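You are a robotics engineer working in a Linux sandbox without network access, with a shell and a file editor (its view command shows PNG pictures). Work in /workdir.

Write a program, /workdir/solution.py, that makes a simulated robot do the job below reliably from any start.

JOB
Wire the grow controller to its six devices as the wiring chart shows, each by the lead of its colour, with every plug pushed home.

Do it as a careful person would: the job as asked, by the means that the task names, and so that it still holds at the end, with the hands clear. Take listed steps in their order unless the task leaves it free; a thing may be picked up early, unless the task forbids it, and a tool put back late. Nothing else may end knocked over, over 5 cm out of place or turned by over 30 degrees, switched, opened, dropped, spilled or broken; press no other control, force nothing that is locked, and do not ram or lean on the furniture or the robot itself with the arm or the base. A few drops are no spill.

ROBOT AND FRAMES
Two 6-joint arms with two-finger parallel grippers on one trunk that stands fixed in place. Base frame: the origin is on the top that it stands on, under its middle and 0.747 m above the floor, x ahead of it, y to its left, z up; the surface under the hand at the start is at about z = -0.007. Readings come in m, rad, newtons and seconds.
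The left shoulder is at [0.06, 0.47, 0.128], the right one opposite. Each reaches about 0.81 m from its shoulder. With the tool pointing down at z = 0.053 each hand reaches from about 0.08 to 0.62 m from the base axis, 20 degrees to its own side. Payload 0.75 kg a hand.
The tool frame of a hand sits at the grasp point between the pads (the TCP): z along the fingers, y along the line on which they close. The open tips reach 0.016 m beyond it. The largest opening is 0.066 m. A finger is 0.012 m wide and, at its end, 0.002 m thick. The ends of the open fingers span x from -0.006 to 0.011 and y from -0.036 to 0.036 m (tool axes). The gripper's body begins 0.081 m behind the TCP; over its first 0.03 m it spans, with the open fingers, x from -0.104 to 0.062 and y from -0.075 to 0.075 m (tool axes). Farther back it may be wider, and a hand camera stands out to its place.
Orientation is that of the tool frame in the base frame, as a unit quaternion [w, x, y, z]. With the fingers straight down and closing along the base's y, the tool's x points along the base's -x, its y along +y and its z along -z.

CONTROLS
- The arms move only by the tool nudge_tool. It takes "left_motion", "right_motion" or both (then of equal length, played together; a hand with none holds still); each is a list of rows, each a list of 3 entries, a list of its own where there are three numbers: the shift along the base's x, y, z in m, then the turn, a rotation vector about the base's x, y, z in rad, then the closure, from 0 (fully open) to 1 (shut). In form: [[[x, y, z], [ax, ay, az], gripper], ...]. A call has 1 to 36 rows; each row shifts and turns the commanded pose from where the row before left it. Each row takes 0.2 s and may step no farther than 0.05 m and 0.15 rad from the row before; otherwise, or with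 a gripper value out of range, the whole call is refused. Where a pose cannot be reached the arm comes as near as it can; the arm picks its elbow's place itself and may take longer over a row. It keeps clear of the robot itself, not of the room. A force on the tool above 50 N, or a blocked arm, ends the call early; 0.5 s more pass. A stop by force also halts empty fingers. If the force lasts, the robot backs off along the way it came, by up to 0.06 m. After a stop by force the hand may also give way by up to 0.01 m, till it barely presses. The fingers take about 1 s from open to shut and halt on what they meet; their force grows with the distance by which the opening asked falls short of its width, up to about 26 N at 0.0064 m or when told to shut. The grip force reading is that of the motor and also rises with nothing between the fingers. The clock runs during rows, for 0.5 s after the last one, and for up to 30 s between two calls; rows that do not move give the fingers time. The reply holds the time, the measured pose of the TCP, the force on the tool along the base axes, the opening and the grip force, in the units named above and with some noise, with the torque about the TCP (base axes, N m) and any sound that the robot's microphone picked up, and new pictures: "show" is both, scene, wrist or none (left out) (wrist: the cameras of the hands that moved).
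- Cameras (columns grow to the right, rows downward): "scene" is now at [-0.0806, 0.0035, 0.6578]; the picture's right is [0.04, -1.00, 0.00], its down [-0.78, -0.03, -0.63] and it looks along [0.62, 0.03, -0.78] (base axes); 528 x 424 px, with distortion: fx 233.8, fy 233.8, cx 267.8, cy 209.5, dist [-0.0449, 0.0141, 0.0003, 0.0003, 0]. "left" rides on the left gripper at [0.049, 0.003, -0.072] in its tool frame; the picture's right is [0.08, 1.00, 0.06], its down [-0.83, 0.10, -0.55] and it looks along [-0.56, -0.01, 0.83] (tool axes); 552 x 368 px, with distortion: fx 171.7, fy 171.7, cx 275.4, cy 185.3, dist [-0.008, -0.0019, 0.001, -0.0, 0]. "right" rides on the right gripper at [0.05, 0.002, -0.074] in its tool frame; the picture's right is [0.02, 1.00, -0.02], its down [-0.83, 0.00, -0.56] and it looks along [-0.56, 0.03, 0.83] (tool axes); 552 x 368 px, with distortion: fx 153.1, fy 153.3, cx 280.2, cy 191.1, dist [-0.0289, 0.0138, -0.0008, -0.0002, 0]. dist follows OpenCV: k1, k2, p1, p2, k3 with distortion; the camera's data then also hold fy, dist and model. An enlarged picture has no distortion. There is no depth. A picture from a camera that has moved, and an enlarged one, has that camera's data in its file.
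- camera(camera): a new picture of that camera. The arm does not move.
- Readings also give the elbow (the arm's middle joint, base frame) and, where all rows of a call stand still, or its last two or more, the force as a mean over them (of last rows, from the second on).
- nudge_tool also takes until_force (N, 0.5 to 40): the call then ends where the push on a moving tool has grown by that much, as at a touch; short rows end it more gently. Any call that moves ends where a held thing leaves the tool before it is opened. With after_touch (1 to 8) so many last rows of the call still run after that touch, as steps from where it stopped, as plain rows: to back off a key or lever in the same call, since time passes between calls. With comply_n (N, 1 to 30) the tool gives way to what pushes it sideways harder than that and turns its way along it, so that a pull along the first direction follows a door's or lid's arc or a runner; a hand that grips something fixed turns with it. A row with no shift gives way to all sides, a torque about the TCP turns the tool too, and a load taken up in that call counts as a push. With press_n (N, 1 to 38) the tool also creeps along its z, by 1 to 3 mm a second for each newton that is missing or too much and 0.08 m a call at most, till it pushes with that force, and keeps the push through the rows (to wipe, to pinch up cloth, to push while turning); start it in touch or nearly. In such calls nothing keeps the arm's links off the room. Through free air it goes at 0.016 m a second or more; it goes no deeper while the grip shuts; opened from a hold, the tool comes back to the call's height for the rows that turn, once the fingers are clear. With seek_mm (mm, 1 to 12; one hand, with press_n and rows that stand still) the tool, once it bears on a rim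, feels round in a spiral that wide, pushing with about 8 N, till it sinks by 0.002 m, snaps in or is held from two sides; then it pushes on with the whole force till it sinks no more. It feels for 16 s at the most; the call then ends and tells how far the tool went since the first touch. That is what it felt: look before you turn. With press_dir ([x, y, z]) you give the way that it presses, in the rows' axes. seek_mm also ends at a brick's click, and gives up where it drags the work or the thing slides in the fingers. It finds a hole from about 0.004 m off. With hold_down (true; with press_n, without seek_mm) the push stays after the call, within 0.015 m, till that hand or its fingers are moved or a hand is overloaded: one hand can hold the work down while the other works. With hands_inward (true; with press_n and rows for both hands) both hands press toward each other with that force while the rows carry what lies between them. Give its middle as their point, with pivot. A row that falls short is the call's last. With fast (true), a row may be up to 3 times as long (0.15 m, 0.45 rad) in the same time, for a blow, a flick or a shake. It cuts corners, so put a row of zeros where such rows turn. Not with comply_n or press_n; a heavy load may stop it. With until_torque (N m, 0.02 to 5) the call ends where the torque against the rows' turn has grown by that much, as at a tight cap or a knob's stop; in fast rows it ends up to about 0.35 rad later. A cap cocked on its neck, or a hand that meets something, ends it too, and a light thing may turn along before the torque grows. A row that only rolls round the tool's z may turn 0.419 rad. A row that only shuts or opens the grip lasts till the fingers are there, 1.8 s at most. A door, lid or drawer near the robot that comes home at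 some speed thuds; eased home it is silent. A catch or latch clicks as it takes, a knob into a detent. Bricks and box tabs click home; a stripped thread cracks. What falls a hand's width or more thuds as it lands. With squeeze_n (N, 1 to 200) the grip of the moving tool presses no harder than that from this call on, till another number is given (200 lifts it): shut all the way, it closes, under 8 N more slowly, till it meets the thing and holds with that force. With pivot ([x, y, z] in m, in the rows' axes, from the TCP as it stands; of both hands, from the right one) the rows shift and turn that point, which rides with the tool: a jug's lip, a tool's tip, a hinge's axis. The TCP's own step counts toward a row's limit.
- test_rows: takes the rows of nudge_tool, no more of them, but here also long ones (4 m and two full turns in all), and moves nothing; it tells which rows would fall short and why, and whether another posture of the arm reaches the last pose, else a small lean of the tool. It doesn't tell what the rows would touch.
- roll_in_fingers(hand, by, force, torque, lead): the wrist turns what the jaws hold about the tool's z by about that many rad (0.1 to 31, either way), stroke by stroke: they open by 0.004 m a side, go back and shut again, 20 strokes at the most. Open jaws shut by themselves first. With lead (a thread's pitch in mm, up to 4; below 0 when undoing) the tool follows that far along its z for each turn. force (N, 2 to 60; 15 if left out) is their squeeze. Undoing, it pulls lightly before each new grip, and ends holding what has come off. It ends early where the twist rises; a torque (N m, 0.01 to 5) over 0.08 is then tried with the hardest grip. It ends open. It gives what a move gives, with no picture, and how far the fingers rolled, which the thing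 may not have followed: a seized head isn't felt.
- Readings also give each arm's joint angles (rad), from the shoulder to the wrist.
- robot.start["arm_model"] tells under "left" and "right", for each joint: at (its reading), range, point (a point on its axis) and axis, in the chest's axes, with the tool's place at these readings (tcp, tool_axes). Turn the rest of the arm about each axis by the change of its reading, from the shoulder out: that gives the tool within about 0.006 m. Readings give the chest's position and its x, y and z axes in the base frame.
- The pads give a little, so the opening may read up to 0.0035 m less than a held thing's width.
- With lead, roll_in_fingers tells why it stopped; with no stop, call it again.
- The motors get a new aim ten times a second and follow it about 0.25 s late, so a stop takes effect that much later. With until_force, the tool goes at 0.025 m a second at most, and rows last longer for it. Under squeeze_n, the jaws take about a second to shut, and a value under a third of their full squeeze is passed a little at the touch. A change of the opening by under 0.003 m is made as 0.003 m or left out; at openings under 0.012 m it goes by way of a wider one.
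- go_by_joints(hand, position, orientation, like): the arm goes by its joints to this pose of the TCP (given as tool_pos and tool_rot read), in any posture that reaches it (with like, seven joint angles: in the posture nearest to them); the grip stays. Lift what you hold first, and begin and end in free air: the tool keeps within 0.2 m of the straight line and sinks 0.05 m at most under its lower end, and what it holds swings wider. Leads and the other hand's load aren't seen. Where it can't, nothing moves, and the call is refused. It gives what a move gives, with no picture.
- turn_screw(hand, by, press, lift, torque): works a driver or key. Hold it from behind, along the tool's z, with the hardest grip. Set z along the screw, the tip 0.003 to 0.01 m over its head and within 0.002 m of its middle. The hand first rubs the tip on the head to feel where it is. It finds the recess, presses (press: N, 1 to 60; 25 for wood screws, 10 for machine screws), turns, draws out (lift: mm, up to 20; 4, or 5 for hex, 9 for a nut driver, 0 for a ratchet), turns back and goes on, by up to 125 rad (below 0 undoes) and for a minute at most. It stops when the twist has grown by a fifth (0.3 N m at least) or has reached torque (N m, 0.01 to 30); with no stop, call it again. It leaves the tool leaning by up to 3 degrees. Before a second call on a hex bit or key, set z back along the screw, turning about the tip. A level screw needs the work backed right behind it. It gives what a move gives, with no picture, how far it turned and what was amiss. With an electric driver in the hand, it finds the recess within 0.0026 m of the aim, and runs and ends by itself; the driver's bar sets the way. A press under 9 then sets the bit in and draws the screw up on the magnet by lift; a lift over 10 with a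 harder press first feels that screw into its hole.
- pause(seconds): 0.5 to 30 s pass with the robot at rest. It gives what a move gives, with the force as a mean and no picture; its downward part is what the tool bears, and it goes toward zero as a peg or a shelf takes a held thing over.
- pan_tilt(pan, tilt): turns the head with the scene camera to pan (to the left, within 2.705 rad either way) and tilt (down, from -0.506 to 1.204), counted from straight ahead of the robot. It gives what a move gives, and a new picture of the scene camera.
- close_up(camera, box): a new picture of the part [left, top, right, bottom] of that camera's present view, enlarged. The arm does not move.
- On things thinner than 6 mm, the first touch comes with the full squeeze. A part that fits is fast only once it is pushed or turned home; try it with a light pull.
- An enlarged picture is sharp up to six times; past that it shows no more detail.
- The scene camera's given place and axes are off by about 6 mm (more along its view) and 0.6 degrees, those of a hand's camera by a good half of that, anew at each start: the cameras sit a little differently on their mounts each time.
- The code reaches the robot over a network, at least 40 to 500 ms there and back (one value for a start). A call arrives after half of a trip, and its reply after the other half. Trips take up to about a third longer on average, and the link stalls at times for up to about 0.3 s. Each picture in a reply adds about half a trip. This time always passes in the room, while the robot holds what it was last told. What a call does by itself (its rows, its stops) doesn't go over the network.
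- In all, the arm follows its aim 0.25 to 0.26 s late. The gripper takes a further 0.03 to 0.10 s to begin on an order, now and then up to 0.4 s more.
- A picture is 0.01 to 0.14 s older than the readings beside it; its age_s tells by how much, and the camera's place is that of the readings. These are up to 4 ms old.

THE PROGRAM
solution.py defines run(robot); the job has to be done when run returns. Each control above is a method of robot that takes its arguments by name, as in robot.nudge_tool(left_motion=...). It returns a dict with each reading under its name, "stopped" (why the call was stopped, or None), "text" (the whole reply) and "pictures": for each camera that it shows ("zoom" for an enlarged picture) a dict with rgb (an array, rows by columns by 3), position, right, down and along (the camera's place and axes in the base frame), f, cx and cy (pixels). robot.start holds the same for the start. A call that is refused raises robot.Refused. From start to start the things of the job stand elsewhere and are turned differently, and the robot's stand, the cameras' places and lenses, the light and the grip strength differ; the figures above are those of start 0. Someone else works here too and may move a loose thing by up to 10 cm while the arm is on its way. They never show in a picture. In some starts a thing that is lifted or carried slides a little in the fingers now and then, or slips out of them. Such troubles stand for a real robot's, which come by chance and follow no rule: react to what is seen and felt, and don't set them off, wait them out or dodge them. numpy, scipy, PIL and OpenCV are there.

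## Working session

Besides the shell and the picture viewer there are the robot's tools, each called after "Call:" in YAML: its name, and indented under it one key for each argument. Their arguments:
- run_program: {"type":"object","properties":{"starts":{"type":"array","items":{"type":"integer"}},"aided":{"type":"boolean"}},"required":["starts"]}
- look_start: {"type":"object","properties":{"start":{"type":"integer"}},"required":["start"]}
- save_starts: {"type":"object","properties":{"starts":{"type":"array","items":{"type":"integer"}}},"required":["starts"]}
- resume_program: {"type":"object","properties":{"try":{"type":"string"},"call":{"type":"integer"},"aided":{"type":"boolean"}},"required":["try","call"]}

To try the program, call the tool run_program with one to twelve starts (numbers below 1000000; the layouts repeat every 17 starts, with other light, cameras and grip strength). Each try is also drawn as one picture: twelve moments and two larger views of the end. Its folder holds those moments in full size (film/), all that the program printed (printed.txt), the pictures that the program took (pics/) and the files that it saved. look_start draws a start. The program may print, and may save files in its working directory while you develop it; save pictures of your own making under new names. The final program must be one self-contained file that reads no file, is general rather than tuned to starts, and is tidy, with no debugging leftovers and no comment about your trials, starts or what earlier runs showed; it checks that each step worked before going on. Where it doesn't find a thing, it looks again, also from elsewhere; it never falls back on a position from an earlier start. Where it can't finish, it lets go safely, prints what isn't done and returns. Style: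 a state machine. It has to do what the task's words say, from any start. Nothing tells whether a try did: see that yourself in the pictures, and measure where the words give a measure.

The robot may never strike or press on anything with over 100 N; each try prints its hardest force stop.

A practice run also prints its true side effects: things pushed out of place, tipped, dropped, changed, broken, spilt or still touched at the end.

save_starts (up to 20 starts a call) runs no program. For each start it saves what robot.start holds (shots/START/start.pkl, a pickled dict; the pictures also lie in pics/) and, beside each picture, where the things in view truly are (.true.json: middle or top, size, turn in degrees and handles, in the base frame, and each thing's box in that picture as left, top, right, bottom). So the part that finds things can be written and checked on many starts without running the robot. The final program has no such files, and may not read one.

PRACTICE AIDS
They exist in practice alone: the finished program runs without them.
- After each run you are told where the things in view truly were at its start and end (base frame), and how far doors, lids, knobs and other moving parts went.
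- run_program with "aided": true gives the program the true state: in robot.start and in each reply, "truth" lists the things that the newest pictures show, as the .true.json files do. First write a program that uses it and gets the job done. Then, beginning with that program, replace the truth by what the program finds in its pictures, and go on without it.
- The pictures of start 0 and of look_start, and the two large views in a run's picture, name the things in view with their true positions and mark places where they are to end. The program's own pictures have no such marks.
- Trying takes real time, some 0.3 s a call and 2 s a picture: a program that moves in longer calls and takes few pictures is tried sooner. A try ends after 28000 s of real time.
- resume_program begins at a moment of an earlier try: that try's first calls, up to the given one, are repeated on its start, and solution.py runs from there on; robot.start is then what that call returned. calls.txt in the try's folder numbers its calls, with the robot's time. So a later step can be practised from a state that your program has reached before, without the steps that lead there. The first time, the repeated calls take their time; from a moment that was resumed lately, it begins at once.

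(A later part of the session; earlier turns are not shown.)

Call:
run_program:
  starts: [47,50,55,56,58,59,60,63,64,66,69,61]

```text
start 47: the program ran to its end; ended at 872 s after 494 calls; force stops 0; side effects: none; picture: runs/025_start47/film.png
truly, at the start (base frame, m): red lead middle [0.141, 0.174, -0.001]; red plug middle [0.238, 0.203, 0.003], turned -88.0 degrees; red plug middle [0.24, 0.155, 0.003], turned -88.0 degrees; blue lead middle [0.181, -0.025, 0.001]; blue plug middle [0.287, -0.014, 0.003], turned -85.0 degrees; blue plug middle [0.264, -0.081, 0.003], turned -108.0 degrees; yellow lead middle [0.04, 0.192, -0.001]; yellow plug middle [0.073, 0.281, 0.003], turned -41.0 degrees; yellow plug middle [0.143, 0.239, 0.003], turned -63.0 degrees; black lead middle [0.134, -0.206, -0.001]; black plug middle [0.237, -0.234, 0.003], turned -104.0 degrees; black plug middle [0.204, -0.262, 0.003], turned -112.0 degrees; white lead middle [0.159, 0.014, -0.001]; white plug middle [0.227, 0.071, 0.003], turned -65.0 degrees; white plug middle [0.252, 0.071, 0.003], turned -45.0 degrees; green lead middle [0.21, -0.162, -0.001]
truly, at the end (base frame, m): red lead middle [0.204, 0.219, 0.023]; red plug middle [0.232, 0.367, 0.034], turned -76.0 degrees; red plug middle [0.291, 0.097, 0.034], turned -79.0 degrees; blue lead middle [0.196, 0.192, 0.026]; blue plug middle [0.249, 0.289, 0.034], turned 103.0 degrees; blue plug middle [0.285, 0.128, 0.034], turned 102.0 degrees; yellow lead middle [0.194, 0.113, 0.016]; yellow plug middle [0.267, 0.206, 0.034], turned -78.0 degrees; yellow plug middle [0.298, 0.065, 0.034], turned -78.0 degrees; black lead middle [0.233, -0.085, 0.017]; black plug middle [0.319, -0.028,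 0.034], turned -77.0 degrees; black plug middle [0.336, -0.107, 0.034], turned -77.0 degrees; white lead middle [0.255, -0.089, 0.017]; white plug middle [0.307, 0.034, 0.034], turned -77.0 degrees; white plug middle [0.356, -0.189, 0.034], turned -78.0 degrees; green lead middle [0.287, -0.144, 0.025]
home 12 troubles 1 calls 494

start 50: the program ran to its end; ended at 1115 s after 606 calls; force stops 0; side effects: none; picture: runs/025_start50/film.png
truly, at the start (base frame, m): red lead middle [0.152, 0.158, -0.005]; red plug middle [0.256, 0.185, -0.002], turned -84.0 degrees; red plug middle [0.242, 0.135, -0.002], turned -84.0 degrees; blue lead middle [0.237, -0.033, -0.006]; blue plug middle [0.309, 0.019, -0.002], turned -75.0 degrees; blue plug middle [0.34, -0.003, -0.002], turned -65.0 degrees; yellow lead middle [0.151, 0.317, -0.006]; yellow plug middle [0.251, 0.334, -0.002], turned -105.0 degrees; yellow plug middle [0.243, 0.29, -0.002], turned -86.0 degrees; black lead middle [0.247, -0.286, -0.006]; black plug middle [0.302, -0.187, -0.002], turned -43.0 degrees; black plug middle [0.345, -0.271, -0.002], turned -51.0 degrees; white lead middle [0.251, 0.128, -0.006]; white plug middle [0.351, 0.142, -0.002], turned -96.0 degrees; white plug middle [0.347, 0.094, -0.002], turned -96.0 degrees; green lead middle [0.298, -0.171, -0.006]
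truly, at the end (base frame, m): red lead middle [0.318, 0.221, 0.02]; red plug middle [0.342, 0.374, 0.027], turned -79.0 degrees; red plug middle [0.383, 0.097, 0.027], turned -77.0 degrees; blue lead middle [0.32, 0.167, 0.012]; blue plug middle [0.353, 0.295, 0.027], turned -80.0 degrees; blue plug middle [0.379, 0.127, 0.028], turned -80.0 degrees; yellow lead middle [0.288, 0.122, 0.009]; yellow plug middle [0.367, 0.211, 0.027], turned -80.0 degrees; yellow plug middle [0.387, 0.068, 0.027], turned -82.0 degrees; black lead middle [0.314, -0.076, 0.01]; black plug middle [0.401, -0.021, 0.027], turned -81.0 degrees; black plug middle [0.413, -0.105, 0.027], turned -80.0 degrees; white lead middle [0.367, -0.045, 0.027]; white plug middle [0.38, 0.073, 0.014], turned -117.0 degrees; white plug middle [0.427, -0.189, 0.028], turned -82.0 degrees; green lead middle [0.366, -0.138, 0.014]
Not done: the white lead is not home in the controller
home 11 troubles 4 calls 606

start 55: the program ran to its end; ended at 1194 s after 617 calls; force stops 0; side effects: none; picture: runs/025_start55/film.png
truly, at the start (base frame, m): red lead middle [0.163, 0.157, -0.004]; red plug middle [0.252, 0.193, 0.0], turned -93.0 degrees; red plug middle [0.265, 0.104, 0.0], turned -112.0 degrees; blue lead middle [0.098, 0.055, -0.004]; blue plug middle [0.189, 0.014, 0.0], turned -128.0 degrees; blue plug middle [0.16, -0.024, 0.0], turned -128.0 degrees; yellow lead middle [0.183, 0.308, -0.004]; yellow plug middle [0.293, 0.287, 0.0], turned -102.0 degrees; yellow plug middle [0.229, 0.22, 0.0], turned -132.0 degrees; black lead middle [0.068, -0.277, -0.004]; black plug middle [0.154, -0.227, 0.0], turned -76.0 degrees; black plug middle [0.172, -0.292, 0.0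], turned -86.0 degrees; white lead middle [0.095, 0.086, -0.002]; white plug middle [0.204, 0.114, 0.0], turned -86.0 degrees; white plug middle [0.165, 0.1, 0.003], turned -44.0 degrees; green lead middle [0.103, -0.153, -0.004]
truly, at the end (base frame, m): red lead middle [0.257, 0.211, 0.016]; red plug middle [0.342, 0.335, 0.03], turned -102.0 degrees; red plug middle [0.278, 0.063, 0.03], turned -105.0 degrees; blue lead middle [0.219, 0.193, 0.011]; blue plug middle [0.322, 0.258, 0.029], turned -103.0 degrees; blue plug middle [0.285, 0.092, 0.029], turned -104.0 degrees; yellow lead middle [0.203, 0.134, 0.011]; yellow plug middle [0.305, 0.175, 0.029], turned -105.0 degrees; yellow plug middle [0.271, 0.034, 0.03], turned -105.0 degrees; black lead middle [0.149, -0.074, 0.011]; black plug middle [0.251, -0.054, 0.029], turned -103.0 degrees; black plug middle [0.231, -0.137, 0.029], turned -104.0 degrees; white lead middle [0.165, -0.089, 0.018]; white plug middle [0.267, 0.004, 0.03], turned -104.0 degrees; white plug middle [0.212, -0.219, 0.03], turned -104.0 degrees; green lead middle [0.174, -0.148, 0.02]
home 12 troubles 2 calls 617

start 56: the program ran to its end; ended at 848 s after 514 calls; force stops 1, the hardest at 50 N; side effects: none; picture: runs/025_start56/film.png
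truly, at the start (base frame, m): red lead middle [0.231, 0.031, -0.004]; red plug middle [0.287, 0.12, -0.002], turned -45.0 degrees; red plug middle [0.322, 0.07, -0.002], turned -51.0 degrees; blue lead middle [0.217, -0.09, -0.006]; blue plug middle [0.332, -0.063, -0.002], turned -86.0 degrees; blue plug middle [0.276, -0.181, -0.002], turned -138.0 degrees; yellow lead middle [0.294, 0.228, -0.006]; yellow plug middle [0.355, 0.159, -0.002], turned -161.0 degrees; yellow plug middle [0.324, 0.126, -0.002], turned -153.0 degrees; black lead middle [0.134, -0.246, -0.006]; black plug middle [0.23, -0.299, -0.002], turned -146.0 degrees; black plug middle [0.177, -0.322, -0.002], turned -140.0 degrees; white lead middle [0.254, -0.003, -0.006]; white plug middle [0.359, 0.003, -0.002], turned -116.0 degrees; white plug middle [0.339, -0.04, -0.002], turned -116.0 degrees; green lead middle [0.156, -0.172, -0.006]
truly, at the end (base frame, m): red lead middle [0.345, 0.093, 0.018]; red plug middle [0.428, 0.218, 0.028], turned -100.0 degrees; red plug middle [0.376, -0.055, 0.027], turned -102.0 degrees; blue lead middle [0.309, 0.073, 0.012]; blue plug middle [0.412, 0.14, 0.028], turned -100.0 degrees; blue plug middle [0.381, -0.026, 0.028], turned -101.0 degrees; yellow lead middle [0.295, 0.003, 0.009]; yellow plug middle [0.397, 0.056, 0.028], turned -100.0 degrees; yellow plug middle [0.37, -0.086, 0.028], turned -101.0 degrees; black lead middle [0.252, -0.212, 0.01]; black plug middle [0.353, -0.175, 0.028], turned -101.0 degrees; black plug middle [0.337, -0.258, 0.028], turned -101.0 degrees; white lead middle [0.268, -0.217, 0.017]; white plug middle [0.367, -0.116, 0.028], turned -100.0 degrees; white plug middle [0.323, -0.341, 0.028], turned -102.0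 degrees; green lead middle [0.28, -0.273, 0.017]
home 12 troubles 1 calls 514

start 58: the program ran to its end; ended at 1031 s after 612 calls; force stops 2, the hardest at 50 N; side effects: none; picture: runs/025_start58/film.png
truly, at the start (base frame, m): red lead middle [0.178, 0.097, -0.007]; red plug middle [0.286, 0.088, -0.003], turned -104.0 degrees; red plug middle [0.25, 0.039, -0.003], turned -105.0 degrees; blue lead middle [0.225, -0.13, -0.002]; blue plug middle [0.317, -0.091, -0.003], turned -85.0 degrees; blue plug middle [0.315, -0.12, -0.003], turned -64.0 degrees; yellow lead middle [0.235, 0.241, -0.007]; yellow plug middle [0.294, 0.169, -0.003], turned -168.0 degrees; yellow plug middle [0.264, 0.149, -0.003], turned -174.0 degrees; black lead middle [0.21, -0.277, -0.007]; black plug middle [0.286, -0.345, -0.003], turned -144.0 degrees; black plug middle [0.219, -0.383, -0.003], turned -165.0 degrees; white lead middle [0.239, -0.046, -0.007]; white plug middle [0.313, 0.022, -0.003], turned -40.0 degrees; white plug middle [0.333, -0.018, -0.003], turned -62.0 degrees; green lead middle [0.156, -0.106, -0.007]
truly, at the end (base frame, m): red lead middle [0.307, 0.126, 0.017]; red plug middle [0.386, 0.256, 0.027], turned -96.0 degrees; red plug middle [0.348, -0.018, 0.027], turned -100.0 degrees; blue lead middle [0.274, 0.106, 0.012]; blue plug middle [0.374, 0.177, 0.027], turned -96.0 degrees; blue plug middle [0.352, 0.012, 0.027], turned -98.0 degrees; yellow lead middle [0.262, 0.031, 0.008]; yellow plug middle [0.363, 0.093, 0.027], turned -96.0 degrees; yellow plug middle [0.343, -0.05, 0.027], turned -99.0 degrees; black lead middle [0.231, -0.169, 0.009]; black plug middle [0.331, -0.142, 0.027], turned -97.0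 degrees; black plug middle [0.319, -0.224, 0.027], turned -97.0 degrees; white lead middle [0.248, -0.182, 0.016]; white plug middle [0.341, -0.081, 0.028], turned -97.0 degrees; white plug middle [0.309, -0.308, 0.027], turned -98.0 degrees; green lead middle [0.262, -0.243, 0.016]
home 12 troubles 1 calls 612

start 59: the program ran to its end; ended at 1272 s after 777 calls; force stops 16, the hardest at 54 N; side effects: none; picture: runs/025_start59/film.png
truly, at the start (base frame, m): red lead middle [0.318, 0.277, -0.005]; red plug middle [0.424, 0.222, -0.003], turned -140.0 degrees; red plug middle [0.332, 0.183, -0.003], turned -132.0 degrees; blue lead middle [0.271, 0.024, -0.007]; blue plug middle [0.361, -0.023, -0.003], turned -132.0 degrees; blue plug middle [0.329, -0.059, -0.003], turned -132.0 degrees; yellow lead middle [0.289, 0.303, -0.007]; yellow plug middle [0.393, 0.332, -0.003], turned -94.0 degrees; yellow plug middle [0.376, 0.235, -0.003], turned -106.0 degrees; black lead middle [0.202, -0.256, -0.007]; black plug middle [0.283, -0.228, -0.003], turned -91.0 degrees; black plug middle [0.311, -0.246, -0.003], turned -80.0 degrees; white lead middle [0.263, 0.146, -0.007]; white plug middle [0.334, 0.068, -0.003], turned -150.0 degrees; white plug middle [0.309, 0.065, -0.003], turned -134.0 degrees; green lead middle [0.136, -0.039, -0.007]
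truly, at the end (base frame, m): red lead middle [0.379, 0.212, 0.017]; red plug middle [0.471, 0.33, 0.028], turned -103.0 degrees; red plug middle [0.406, 0.062, 0.028], turned -107.0 degrees; blue lead middle [0.359, 0.205, 0.008]; blue plug middle [0.452, 0.252, 0.028], turned -103.0 degrees; blue plug middle [0.413, 0.092, 0.028], turned -104.0 degrees; yellow lead middle [0.351, 0.116, 0.022]; yellow plug middle [0.399, 0.03, 0.028], turned 76.0 degrees; yellow plug middle [0.433, 0.17, 0.029], turned -104.0 degrees; black lead middle [0.273, -0.08, 0.01]; black plug middle [0.376, -0.063, 0.028], turned -102.0 degrees; black plug middle [0.357, -0.141, 0.028], turned -103.0 degrees; white lead middle [0.291, -0.094, 0.009]; white plug middle [0.393, -0.002, 0.028], turned -103.0 degrees; white plug middle [0.339, -0.224, 0.028], turned -105.0 degrees; green lead middle [0.296, -0.153, 0.019]
Not done: the red lead is not home in its device
home 11 troubles 6 calls 777

start 60: the program ran to its end; ended at 867 s after 523 calls; force stops 0; side effects: none; picture: runs/025_start60/film.png
truly, at the start (base frame, m): red lead middle [0.272, 0.119, -0.003]; red plug middle [0.374, 0.152, 0.002], turned -93.0 degrees; red plug middle [0.364, 0.069, 0.002], turned -97.0 degrees; blue lead middle [0.168, -0.077, -0.003]; blue plug middle [0.275, -0.076, 0.002], turned -99.0 degrees; blue plug middle [0.244, -0.136, 0.002], turned -131.0 degrees; yellow lead middle [0.257, 0.351, -0.003]; yellow plug middle [0.337, 0.301, 0.002], turned -150.0 degrees; yellow plug middle [0.295, 0.249, 0.002], turned -151.0 degrees; black lead middle [0.243, -0.383, -0.003]; black plug middle [0.29, -0.282, 0.002], turned -32.0 degrees; black plug middle [0.316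, -0.334, 0.002], turned -29.0 degrees; white lead middle [0.162, 0.0, -0.003]; white plug middle [0.269, 0.038, 0.002], turned -79.0 degrees; white plug middle [0.251, -0.026, 0.002], turned -84.0 degrees; green lead middle [0.236, -0.217, -0.003]
truly, at the end (base frame, m): red lead middle [0.334, 0.134, 0.02]; red plug middle [0.406, 0.266, 0.032], turned -94.0 degrees; red plug middle [0.378, -0.01, 0.032], turned -97.0 degrees; blue lead middle [0.3, 0.11, 0.014]; blue plug middle [0.397, 0.187, 0.031], turned -95.0 degrees; blue plug middle [0.381, 0.021, 0.032], turned -98.0 degrees; yellow lead middle [0.291, 0.039, 0.013]; yellow plug middle [0.389, 0.103, 0.031], turned -97.0 degrees; yellow plug middle [0.374, -0.041, 0.031], turned -97.0 degrees; black lead middle [0.266, -0.164, 0.012]; black plug middle [0.365, -0.133, 0.031], turned -96.0 degrees; black plug middle [0.356, -0.215, 0.031], turned -96.0 degrees; white lead middle [0.285, -0.177, 0.012]; white plug middle [0.373, -0.072, 0.032], turned -95.0 degrees; white plug middle [0.349, -0.3, 0.032], turned -97.0 degrees; green lead middle [0.3, -0.235, 0.022]
home 12 troubles 0 calls 523

start 63: the program ran to its end; ended at 975 s after 556 calls; force stops 1, the hardest at 50 N; side effects: none; picture: runs/025_start63/film.png
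truly, at the start (base frame, m): red lead middle [0.233, 0.055, 0.001]; red plug middle [0.336, 0.073, 0.004], turned -94.0 degrees; red plug middle [0.322, 0.015, 0.004], turned -109.0 degrees; blue lead middle [0.12, -0.069, -0.001]; blue plug middle [0.221, -0.095, 0.004], turned -119.0 degrees; blue plug middle [0.195, -0.124, 0.004], turned -107.0 degrees; yellow lead middle [0.194, 0.232, -0.001]; yellow plug middle [0.297, 0.215, 0.004], turned -92.0 degrees; yellow plug middle [0.229, 0.132, 0.004], turned -177.0 degrees; black lead middle [0.104, -0.28, 0.002]; black plug middle [0.199, -0.315, 0.004], turned -120.0 degrees; black plug middle [0.172, -0.353, 0.004], turned -122.0 degrees; white lead middle [0.218, -0.005, 0.001]; white plug middle [0.32, -0.045, 0.004], turned -120.0 degrees; white plug middle [0.288, -0.061, 0.004], turned -108.0 degrees; green lead middle [0.101, -0.252, 0.0]
truly, at the end (base frame, m): red lead middle [0.324, 0.084, 0.022]; red plug middle [0.409, 0.21, 0.034], turned -99.0 degrees; red plug middle [0.356, -0.061, 0.034], turned -104.0 degrees; blue lead middle [0.29, 0.068, 0.016]; blue plug middle [0.394, 0.132, 0.034], turned -100.0 degrees; blue plug middle [0.362, -0.031, 0.034], turned -102.0 degrees; yellow lead middle [0.278, -0.002, 0.014]; yellow plug middle [0.378, 0.049, 0.034], turned -101.0 degrees; yellow plug middle [0.35, -0.093, 0.034], turned -100.0 degrees; black lead middle [0.288, -0.206, 0.026]; black plug middle [0.332, -0.184, 0.035], turned -101.0 degrees; black plug middle [0.316, -0.265, 0.035], turned -115.0 degrees; white lead middle [0.248, -0.222, 0.015]; white plug middle [0.346, -0.124, 0.034], turned -101.0 degrees; white plug middle [0.301, -0.348, 0.034], turned -102.0 degrees;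 green lead middle [0.259, -0.28, 0.021]
home 12 troubles 5 calls 556

start 64: the program ran to its end; ended at 880 s after 543 calls; force stops 0; side effects: none; picture: runs/025_start64/film.png
truly, at the start (base frame, m): red lead middle [0.141, 0.174, -0.001]; red plug middle [0.238, 0.203, 0.003], turned -88.0 degrees; red plug middle [0.24, 0.155, 0.003], turned -88.0 degrees; blue lead middle [0.181, -0.025, 0.001]; blue plug middle [0.287, -0.015, 0.003], turned -85.0 degrees; blue plug middle [0.264, -0.081, 0.003], turned -108.0 degrees; yellow lead middle [0.04, 0.192, -0.001]; yellow plug middle [0.074, 0.282, 0.003], turned -41.0 degrees; yellow plug middle [0.143, 0.239, 0.003], turned -63.0 degrees; black lead middle [0.133, -0.206, -0.001]; black plug middle [0.235, -0.236, 0.003], turned -106.0 degrees; black plug middle [0.204, -0.262, 0.003], turned -112.0 degrees; white lead middle [0.159, 0.014, -0.001]; white plug middle [0.227, 0.071, 0.003], turned -65.0 degrees; white plug middle [0.252, 0.071, 0.003], turned -45.0 degrees; green lead middle [0.21, -0.163, -0.001]
truly, at the end (base frame, m): red lead middle [0.203, 0.22, 0.023]; red plug middle [0.232, 0.367, 0.034], turned -76.0 degrees; red plug middle [0.291, 0.097, 0.034], turned -80.0 degrees; blue lead middle [0.207, 0.195, 0.03]; blue plug middle [0.284, 0.128, 0.034], turned 102.0 degrees; blue plug middle [0.249, 0.289, 0.034], turned 101.0 degrees; yellow lead middle [0.193, 0.115, 0.015]; yellow plug middle [0.267, 0.206, 0.034], turned -78.0 degrees; yellow plug middle [0.298, 0.066, 0.034], turned -79.0 degrees; black lead middle [0.233, -0.086, 0.016]; black plug middle [0.319, -0.028, 0.034], turned -77.0 degrees; black plug middle [0.336, -0.107, 0.034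], turned -76.0 degrees; white lead middle [0.255, -0.088, 0.016]; white plug middle [0.307, 0.034, 0.034], turned -77.0 degrees; white plug middle [0.356, -0.189, 0.034], turned -78.0 degrees; green lead middle [0.287, -0.145, 0.024]
home 12 troubles 0 calls 543

start 66: the program ran to its end; ended at 1015 s after 496 calls; force stops 0; side effects: none; picture: runs/025_start66/film.png
truly, at the start (base frame, m): red lead middle [0.211, 0.127, 0.001]; red plug middle [0.316, 0.158, 0.005], turned -91.0 degrees; red plug middle [0.294, 0.06, 0.005], turned -111.0 degrees; blue lead middle [0.113, -0.157, 0.004]; blue plug middle [0.166, -0.061, 0.005], turned -38.0 degrees; blue plug middle [0.212, -0.147, 0.005], turned -46.0 degrees; yellow lead middle [0.226, 0.296, 0.001]; yellow plug middle [0.328, 0.256, 0.005], turned -122.0 degrees; yellow plug middle [0.276, 0.217, 0.005], turned -126.0 degrees; black lead middle [0.129, -0.273, 0.001]; black plug middle [0.223, -0.287, 0.005], turned -108.0 degrees; black plug middle [0.218, -0.313, 0.005], turned -109.0 degrees; white lead middle [0.211, 0.037, 0.001]; white plug middle [0.311, -0.016, 0.005], turned -135.0 degrees; white plug middle [0.26, -0.032, 0.005], turned -123.0 degrees; green lead middle [0.157, -0.184, 0.006]
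truly, at the end (base frame, m): red lead middle [0.291, 0.126, 0.026]; red plug middle [0.366, 0.258, 0.034], turned -95.0 degrees; red plug middle [0.33, -0.019, 0.034], turned -99.0 degrees; blue lead middle [0.26, 0.109, 0.02]; blue plug middle [0.354, 0.179, 0.034], turned -96.0 degrees; blue plug middle [0.333, 0.01, 0.034], turned -98.0 degrees; yellow lead middle [0.246, 0.037, 0.017]; yellow plug middle [0.345, 0.095, 0.034], turned -98.0 degrees; yellow plug middle [0.325, -0.048, 0.034], turned -100.0 degrees; black lead middle [0.215, -0.17, 0.016]; black plug middle [0.314, -0.137, 0.034], turned -97.0 degrees; black plug middle [0.303, -0.222, 0.034], turned -98.0 degrees; white lead middle [0.231, -0.186, 0.023]; white plug middle [0.324, -0.079, 0.034], turned -97.0 degrees; white plug middle [0.293, -0.306, 0.034], turned -98.0 degrees; green lead middle [0.248, -0.24, 0.026]
home 12 troubles 0 calls 496

start 69: the program ran to its end; ended at 917 s after 561 calls; force stops 0; side effects: none; picture: runs/025_start69/film.png
truly, at the start (base frame, m): red lead middle [0.139, 0.222, 0.002]; red plug middle [0.239, 0.204, 0.006], turned -110.0 degrees; red plug middle [0.197, 0.141, 0.006], turned -153.0 degrees; blue lead middle [0.189, -0.027, 0.002]; blue plug middle [0.306, -0.025, 0.006], turned -101.0 degrees; blue plug middle [0.248, -0.108, 0.006], turned -120.0 degrees; yellow lead middle [0.231, 0.34, 0.002]; yellow plug middle [0.322, 0.273, 0.006], turned -131.0 degrees; yellow plug middle [0.243, 0.248, 0.006], turned -161.0 degrees; black lead middle [0.196, -0.26, 0.002]; black plug middle [0.305, -0.244, 0.006], turned -90.0 degrees; black plug middle [0.277, -0.303, 0.006], turned -96.0 degrees; white lead middle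 [0.16, 0.054, 0.002]; white plug middle [0.249, 0.104, 0.006], turned -72.0 degrees; white plug middle [0.263, 0.058, 0.006], turned -74.0 degrees; green lead middle [0.174, -0.136, 0.003]
truly, at the end (base frame, m): red lead middle [0.308, 0.224, 0.026]; red plug middle [0.376, 0.358, 0.037], turned -93.0 degrees; red plug middle [0.356, 0.081, 0.036], turned -97.0 degrees; blue lead middle [0.275, 0.202, 0.019]; blue plug middle [0.37, 0.278, 0.036], turned -94.0 degrees; blue plug middle [0.359, 0.112, 0.036], turned -97.0 degrees; yellow lead middle [0.268, 0.127, 0.017]; yellow plug middle [0.365, 0.193, 0.036], turned -94.0 degrees; yellow plug middle [0.354, 0.05, 0.036], turned -96.0 degrees; black lead middle [0.25, -0.079, 0.018]; black plug middle [0.348, -0.044, 0.036], turned -93.0 degrees; black plug middle [0.342, -0.126, 0.036], turned -93.0 degrees; white lead middle [0.267, -0.091, 0.026]; white plug middle [0.354, 0.018, 0.037], turned -95.0 degrees; white plug middle [0.337, -0.21, 0.036], turned -95.0 degrees; green lead middle [0.285, -0.149, 0.026]
home 12 troubles 0 calls 561

start 61: the program ran to its end; ended at 967 s after 552 calls; force stops 0; side effects: none; picture: runs/025_start61/film.png
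truly, at the start (base frame, m): red lead middle [0.164, 0.092, -0.004]; red plug middle [0.248, 0.129, 0.0], turned -93.0 degrees; red plug middle [0.272, 0.051, 0.0], turned -102.0 degrees; blue lead middle [0.12, -0.086, -0.004]; blue plug middle [0.215, -0.054, 0.0], turned -85.0 degrees; blue plug middle [0.22, -0.102, 0.0], turned -85.0 degrees; yellow lead middle [0.226, 0.202, -0.004]; yellow plug middle [0.309, 0.263, 0.0], turned -67.0 degrees; yellow plug middle [0.332, 0.186, 0.0], turned -87.0 degrees; black lead middle [0.142, -0.257, -0.003]; black plug middle [0.211, -0.305, 0.0], turned -135.0 degrees; black plug middle [0.207, -0.342, 0.0], turned -144.0 degrees; white lead middle [0.178, -0.008, -0.004]; white plug middle [0.292, -0.001, 0.0], turned -93.0 degrees; white plug middle [0.256, -0.03, 0.0], turned -81.0 degrees; green lead middle [0.123, -0.164, -0.004]
truly, at the end (base frame, m): red lead middle [0.296, 0.134, 0.018]; red plug middle [0.381, 0.258, 0.03], turned -102.0 degrees; red plug middle [0.322, -0.015, 0.03], turned -103.0 degrees; blue lead middle [0.259, 0.116, 0.014]; blue plug middle [0.363, 0.18, 0.03], turned -101.0 degrees; blue plug middle [0.328, 0.015, 0.031], turned -103.0 degrees; yellow lead middle [0.242, 0.044, 0.013]; yellow plug middle [0.346, 0.097, 0.03], turned -102.0 degrees; yellow plug middle [0.315, -0.045, 0.03], turned -103.0 degrees; black lead middle [0.195, -0.156, 0.014]; black plug middle [0.296, -0.134, 0.03], turned -101.0 degrees; black plug middle [0.278, -0.216, 0.03], turned -101.0 degrees; white lead middle [0.211, -0.172, 0.013]; white plug middle [0.311, -0.075, 0.031], turned -101.0 degrees; white plug middle [0.261, -0.299, 0.03], turned -103.0 degrees; green lead middle [0.24, -0.237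, 0.024]
home 12 troubles 1 calls 552
```

```bash
cd /workdir && cp -r src old/src_025 && wc -l src/*.py && python dev/sum.py 025
```

```text
  171 src/10_base.py
  139 src/20_rack.py
   46 src/25_chart.py
  240 src/30_arm.py
   57 src/35_room.py
  122 src/40_calibration.py
  284 src/50_plugs.py
   67 src/55_leads.py
  264 src/60_plan.py
  545 src/70_job.py
 1935 total
== 025_start47 L13 HOME 12 calls 494 real 1285 sim 870.5 picks 15 clear 0 snaps 12
56 L whi1>10 (58 30) h32 c3.1 DRAW: w5.5
103 L red1>1 (53 128) h-45 c0.1: w-1.2.>.> 7N/7.7
265 L blu0>7 (81 -137) h-33 c0.1: w-1.2..> !enter@283 blue plug does not find it back_off lay(114 -13)
323 L blu1>0 (128 31) h-103 c0.1: w-1.2..>~~~~~~~~ !press_home@353 blue plug has not snapped . grip_behind 8N/7.1 shove_home
369 R gre0>4 (52 -159) h5 c0.1: w-1.2...> !press_home@388 green plug has not snapped. grip_behind 11N/13.5 shove_home
== 025_start50 L16 HOME 11 calls 606 real 1850 sim 1097.5 picks 20 clear 3 snaps 11
117 L red0>6 (97 182) h41 c0.1: w-1.2.>..>..> 12N/7.3
160 L blu0>7 (96 -22) h8 c0.1: w-1.2..>...>~~ 14N/8.5
201 L blu1>0 (108 -28) h-63 c0.1: w-1.2...>..>~ 14N/8.6
272 R gre1>11 (48 -243) h-29 c0.1: w-1.2.> !press_home@290 green plug has not snapped. grip_behind 17N/12.6! shove_home
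309 R bla0>5 (52 -235) h-3 c0.1: w-0.8.> !press_home@326 black plug has not snapped. grip_behind 14N/8.3 shove_home
344 R bla1>9 (101 -257) h-57 c0.1: w-1.2...>.>.> 8N/6.1!
385 L whi1>10 (96 69) h-96 c2.1 VIA: w-1.2 lay(77 -2) !thud@397
419 L yel1>2 (122 256) h-5 c0.1: w-1.6...>.>..>...>...>~~~ 8N/6.8!
498 L yel0>8 (116 219) h62 c0.5: w-1.2...>.>..>~~ !press_home@533 yellow plug has not snappe> grip_behind 11N/5.9 shove_home
550 R whi1>10 (129 -7) h7 c0.8: w-1.2..>.> 14N/12.2
== 025_start55 L4 HOME 12 calls 617 real 1590 sim 1190.9 picks 23 clear 3 snaps 12
85 L red0>6 (63 165) h36 c0.1: w-1.2.>.>~~ 0N/6.0 !press_home@111 red plug has not snapped i. grip_behind shove_home
189 R bla1>9 (68 -252) h-49 c0.1: w-1.2...>~~ !press_home@211 black plug has not snapped> grip_behind !STOP~~~ !STOP~ !shove_home@228 black plug has not snapped
325 R whi1>10 (157 88) h62 c2.7: w-1.2.>...>~~~ 14N/12.7!
367 L whi0>3 (138 -53) h61 c2.5 VIA: w-1.2 lay(76 -26) !thud@378
384 R whi0>3 (73 -66) h37 c5.1 DRAW: w3.5
430 L yel1>2 (96 187) h-28 c3.1 DRAW: w2.6
445 L yel1>2 (115 191) h-37 c0.1: w-1.2...>~ 8N/7.2!
475 L yel0>8 (79 192) h69 c3.8 DRAW: w3.5
490 L yel0>8 (125 149) h80 c0.1: w-1.2..>~ 8N/7.2!
547 L blu1>0 (32 -64) h-69 c8.9 DRAW: !approach@549 blue not where seen
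557 L blu1>0 (32 -64) h-69 c10.5 DRAW: w2.9
572 L blu1>0 (44 49) h-43 c5.1 DRAW: w3.5
== 025_start56 L5 HOME 12 calls 514 real 1241 sim 847.6 picks 17 clear 2 snaps 11
97 R gre1>11 (108 -160) h-54 c0.1: w-1.5...> !press_home@117 green plug has not snapped. grip_behind !STOP !STOP !STOP~ !STOP~~~ !shove_home@134 green plug has not snapped
158 R bla0>5 (110 -219) h-45 c0.1: w-1.5...> !press_home@177 black plug has not snapped. grip_behind shove_home
249 R whi0>3 (139 -3) h71 c0.1: w-1.1..>~~ 14N/13.2!
403 L red1>1 (70 147) h-52 c3.2 DRAW: !STOP w3.7
419 L red1>1 (83 176) h-54 c0.1: w-1.1...>.> !STOP~~ 12N/11.0!
== 025_start58 L7 HOME 12 calls 612 real 1561 sim 1030.2 picks 20 clear 4 snaps 12
73 L yel1>2 (118 201) h-76 c0.1: w-1.3.>...>~~ !press_home@101 yellow plug has not snappe. grip_behind 17N/9.0! shove_home
120 L yel0>8 (81 195) h46 c0.1: w-1.3..> !press_home@139 yellow plug has not snappe. grip_behind~~~~ !STOP !STOP !shove_home@156 yellow plug has not snappe
164 L yel0>8 (16 160) h0 c0.0 VIA: regrip 14N/8.5!
262 L red1>1 (60 160) h5 c4.8 DRAW: w2.5
307 L blu0>7 (33 -29) h13 c0.3: w-1.3.>...>~~ 14N/8.3!
380 R gre1>11 (108 -105) h-21 c0.1: w-1.3.> !press_home@397 green plug has not snapped. grip_behind 11N/11.3 shove_home
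414 R gre0>4 (113 -150) h69 c0.1: w-1.3.> 14N/13.0!
444 L whi1>10 (42 11) h-15 c5.6 DRAW: w2.8
459 R bla0>5 (30 -283) h-46 c4.9 DRAW: w3.5
506 R bla1>9 (136 -252) h-73 c0.1: w-1.3...>..>~ 14N/8.9
575 R whi0>3 (129 48) h96 c0.5: w-1.3.> !press_home@595 white plug has not snapped. grip_behind 11N/13.1 shove_home
== 025_start59 L8 HOME 11 calls 777 real 1874 sim 1271.0 picks 27 clear 3 snaps 12
247 L red1>1 (77 125) h-35 c3.1 DRAW: !STOP w3.8
290 L yel1>2 (62 252) h-13 c4.6 DRAW: w2.9
305 L yel1>2 (167 173) h-154 c4.2 DRAW: w12.8 !UNSEATED {6}
320 L red0>6 (14 325) h0 c0.0 VIA: regrip~~~ !press_home@331 red plug has not snapped i. grip_behind~~~~ !STOP !STOP !STOP !shove_home@348 red plug has not snapped i
356 L red0>6 (14 325) h0 c0.0 VIA: regrip~~~~ !press_home@368 red plug has not snapped i. grip_behind~~~~ !STOP !STOP !STOP !shove_home@385 red plug has not snapped i
393 L red0>6 (14 325) h0 c0.0 VIA: regrip~~~~ !press_home@405 red plug has not snapped i. grip_behind~~ !STOP~~ !STOP !shove_home@422 red plug has not snapped i
522 L gre0>4 (153 -87) h-1 c0.1: w-1.2...> !press_home@541 green plug has not snapped. grip_behind 11N/12.9 shove_home
558 L gre1>11 (133 -149) h-61 c3.1 DRAW: w4.5
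602 R bla0>5 (119 -209) h10 c0.1: w-1.2..>...>~ 12N/7.6
667 L red0>6 (14 325) h0 c0.0 VIA: regrip~~~ !press_home@678 red plug has not snapped i. grip_behind~~~~ !STOP !STOP !STOP !shove_home@695 red plug has not snapped i
703 L red0>6 (14 325) h0 c0.0 VIA: regrip~~~~ !press_home@715 red plug has not snapped i. grip_behind~~~~ !STOP !STOP !STOP !shove_home@732 red plug has not snapped i
740 L red0>6 (14 325) h0 c0.0 VIA: regrip~~~~ !press_home@752 red plug has not snapped i. grip_behind !STOP~ !STOP~~~ !shove_home@769 red plug has not snapped i
== 025_start60 L9 HOME 12 calls 523 real 1259 sim 865.5 picks 15 clear 3 snaps 12
54 L red0>6 (32 208) h2 c0.1: w-1.4..>..>.>~ !press_home@87 red plug has not snapped i> grip_behind 11N/6.9 shove_home
104 L red1>1 (48 148) h-44 c0.3: w-1.2.>.>~~ 12N/8.5
204 R whi0>3 (124 38) h97 c0.1: w-1.2.> !press_home@221 white plug has not snapped. !STOP grip_behind 14N/10.2 shove_home
270 L blu1>0 (127 84) h-85 c0.1: w-1.1...>~ !press_home@291 blue plug has not snapped > grip_behind 11N/8.0 shove_home
383 R bla0>5 (145 -174) h28 c0.1: w-1.2..>...>~ 12N/8.8
422 R bla1>9 (106 -243) h-44 c0.1: w-1.1...> !press_home@442 black plug has not snapped. grip_behind 14N/8.4 shove_home
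== 025_start61 L10 HOME 12 calls 552 real 1397 sim 965.8 picks 19 clear 6 snaps 12
90 R bla0>5 (60 -261) h-33 c0.1: w-1.1 !carry@101 black plug has slid in fin lay(60 -169)
176 R gre0>4 (39 -290) h51 c0.1: w-1.1.> !press_home@193 green plug has not snapped. grip_behind 8N/11.6 shove_home
209 R bla0>5 (135 -191) h-7 c0.1: w-1.3.> 8N/7.7!
236 R bla1>9 (115 -245) h-77 c0.1: w-1.1..>...> 8N/8.2
272 R whi1>10 (74 16) h21 c0.1: w-1.1.> !press_home@289 white plug has not snapped. !STOP grip_behind~~ 17N/13.8! shove_home
486 L blu0>7 (114 -29) h-7 c1.9: w-1.1...> !press_home@505 blue plug has not snapped > grip_behind 11N/8.3 shove_home
== 025_start63 L12 HOME 12 calls 556 real 1388 sim 973.5 picks 20 clear 0 snaps 12
54 R gre0>4 (181 -106) h40 c0.1: w-1.1.> !press_home@71 green plug has not snapped. grip_behind 11N/11.8 shove_home
144 R bla1>9 (138 -211) h-115 c3.7 DRAW: !approach@146 black not where seen
154 R bla1>9 (137 -211) h-115 c3.9 DRAW: !approach@156 black not where seen
164 R bla1>9 (137 -211) h-115 c4.2 DRAW: !STOP !draw@171 right arm was stopped: sto w2.2
179 R bla1>9 (183 -166) h-138 c3.1 DRAW: !approach@181 black not where seen
189 R bla1>9 (183 -166) h-138 c3.8 DRAW: !approach@191 black not where seen
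199 R bla1>9 (183 -166) h-137 c4.4 DRAW: w12.2
214 R whi1>10 (82 34) h-6 c0.1: w-1.1.> !press_home@231 white plug has not snapped. grip_behind 14N/11.6 shove_home
307 L red1>1 (73 200) h10 c0.1: w-1.1.> !press_home@325 red plug has not snapped i> grip_behind !STOP 14N/7.7 shove_home
343 L blu0>7 (138 -36) h-26 c0.7: w-1.4.>~~ !press_home@363 blue plug has not snapped . grip_behind 11N/6.2 shove_home
503 R bla1>9 (135 -198) h17 c0.6: w-1.1...>~~~~~~~~~ !press_home@536 black plug has not snapped> grip_behind 17N/8.1! shove_home
== 025_start64 L13 HOME 12 calls 543 real 1303 sim 880.0 picks 16 clear 0 snaps 12
56 L whi1>10 (58 30) h31 c3.1 DRAW: w5.2
71 L red0>6 (43 163) h-10 c0.1: w-1.4...>...>..>~~ 10N/7.9
118 L red1>1 (59 135) h-42 c0.1: w-1.4..>.>...>~ !press_home@152 red plug has not snapped i. grip_behind 11N/6.5 shove_home
199 L whi0>3 (101 -29) h67 c0.1: w-1.4...>~~ 14N/13.6!
283 L yel0>8 (65 67) h22 c3.1 DRAW: w2.2
298 L yel0>8 (63 72) h24 c4.2 DRAW: w3.7
343 L blu0>7 (79 -136) h-31 c0.1: w-1.4..>~ !press_home@363 blue plug has not snapped > grip_behind 14N/8.0 shove_home
414 R gre0>4 (52 -160) h4 c0.1: w-1.4.> !press_home@431 green plug has not snapped> grip_behind~ 17N/13.5! shove_home
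== 025_start66 L15 HOME 12 calls 496 real 1411 sim 1011.2 picks 13 clear 0 snaps 12
56 L blu0>7 (168 -17) h59 c0.1: w-1.2.>~ 8N/6.9!
118 R bla0>5 (83 -234) h-11 c1.3: w-1.2..>~ !press_home@138 black plug has not snapped. grip_behind 11N/8.4 shove_home
213 R gre1>11 (86 -210) h-35 c0.1: w-1.2..> !press_home@232 green plug has not snapped. grip_behind 11N/10.6 shove_home
311 L yel1>2 (96 271) h-28 c0.1: w-1.5..>.>.>.>...>.>.>~~~~ !press_home@372 yellow plug has not snappe> grip_behind 14N/8.0 shove_home
390 L yel0>8 (81 232) h63 c3.4 DRAW: w3.6
436 L red0>6 (48 219) h5 c0.1: w-1.4..>~ 8N/7.6!
== 025_start69 L1 HOME 12 calls 561 real 1383 sim 916.1 picks 16 clear 4 snaps 12
71 L yel1>2 (138 206) h-67 c0.1: w-1.1.>.>.>...>.>.>~~~ 8N/6.3!
195 L red1>1 (99 98) h-13 c0.1: w-1.1..>~ 8N/7.0!
224 L red0>6 (120 190) h64 c0.1: w-1.4..>.>~~ !press_home@251 red plug has not snapped i. grip_behind 14N/7.3 shove_home
301 L blu1>0 (132 -14) h-80 c0.1: w-1.4..>~ 8N/6.1!
378 R gre1>11 (73 -166) h-53 c0.1: w-1.4.>~ 14N/13.8!
437 R bla1>9 (94 -255) h-60 c0.8: w-1.4...>.>...>~ !press_home@472 black plug has not snapped. grip_behind 14N/8.8 shove_home
520 L whi0>3 (134 -31) h67 c0.1: w-1.1...> !press_home@539 white plug has not snapped. grip_behind~~ 17N/12.3! shove_home
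```

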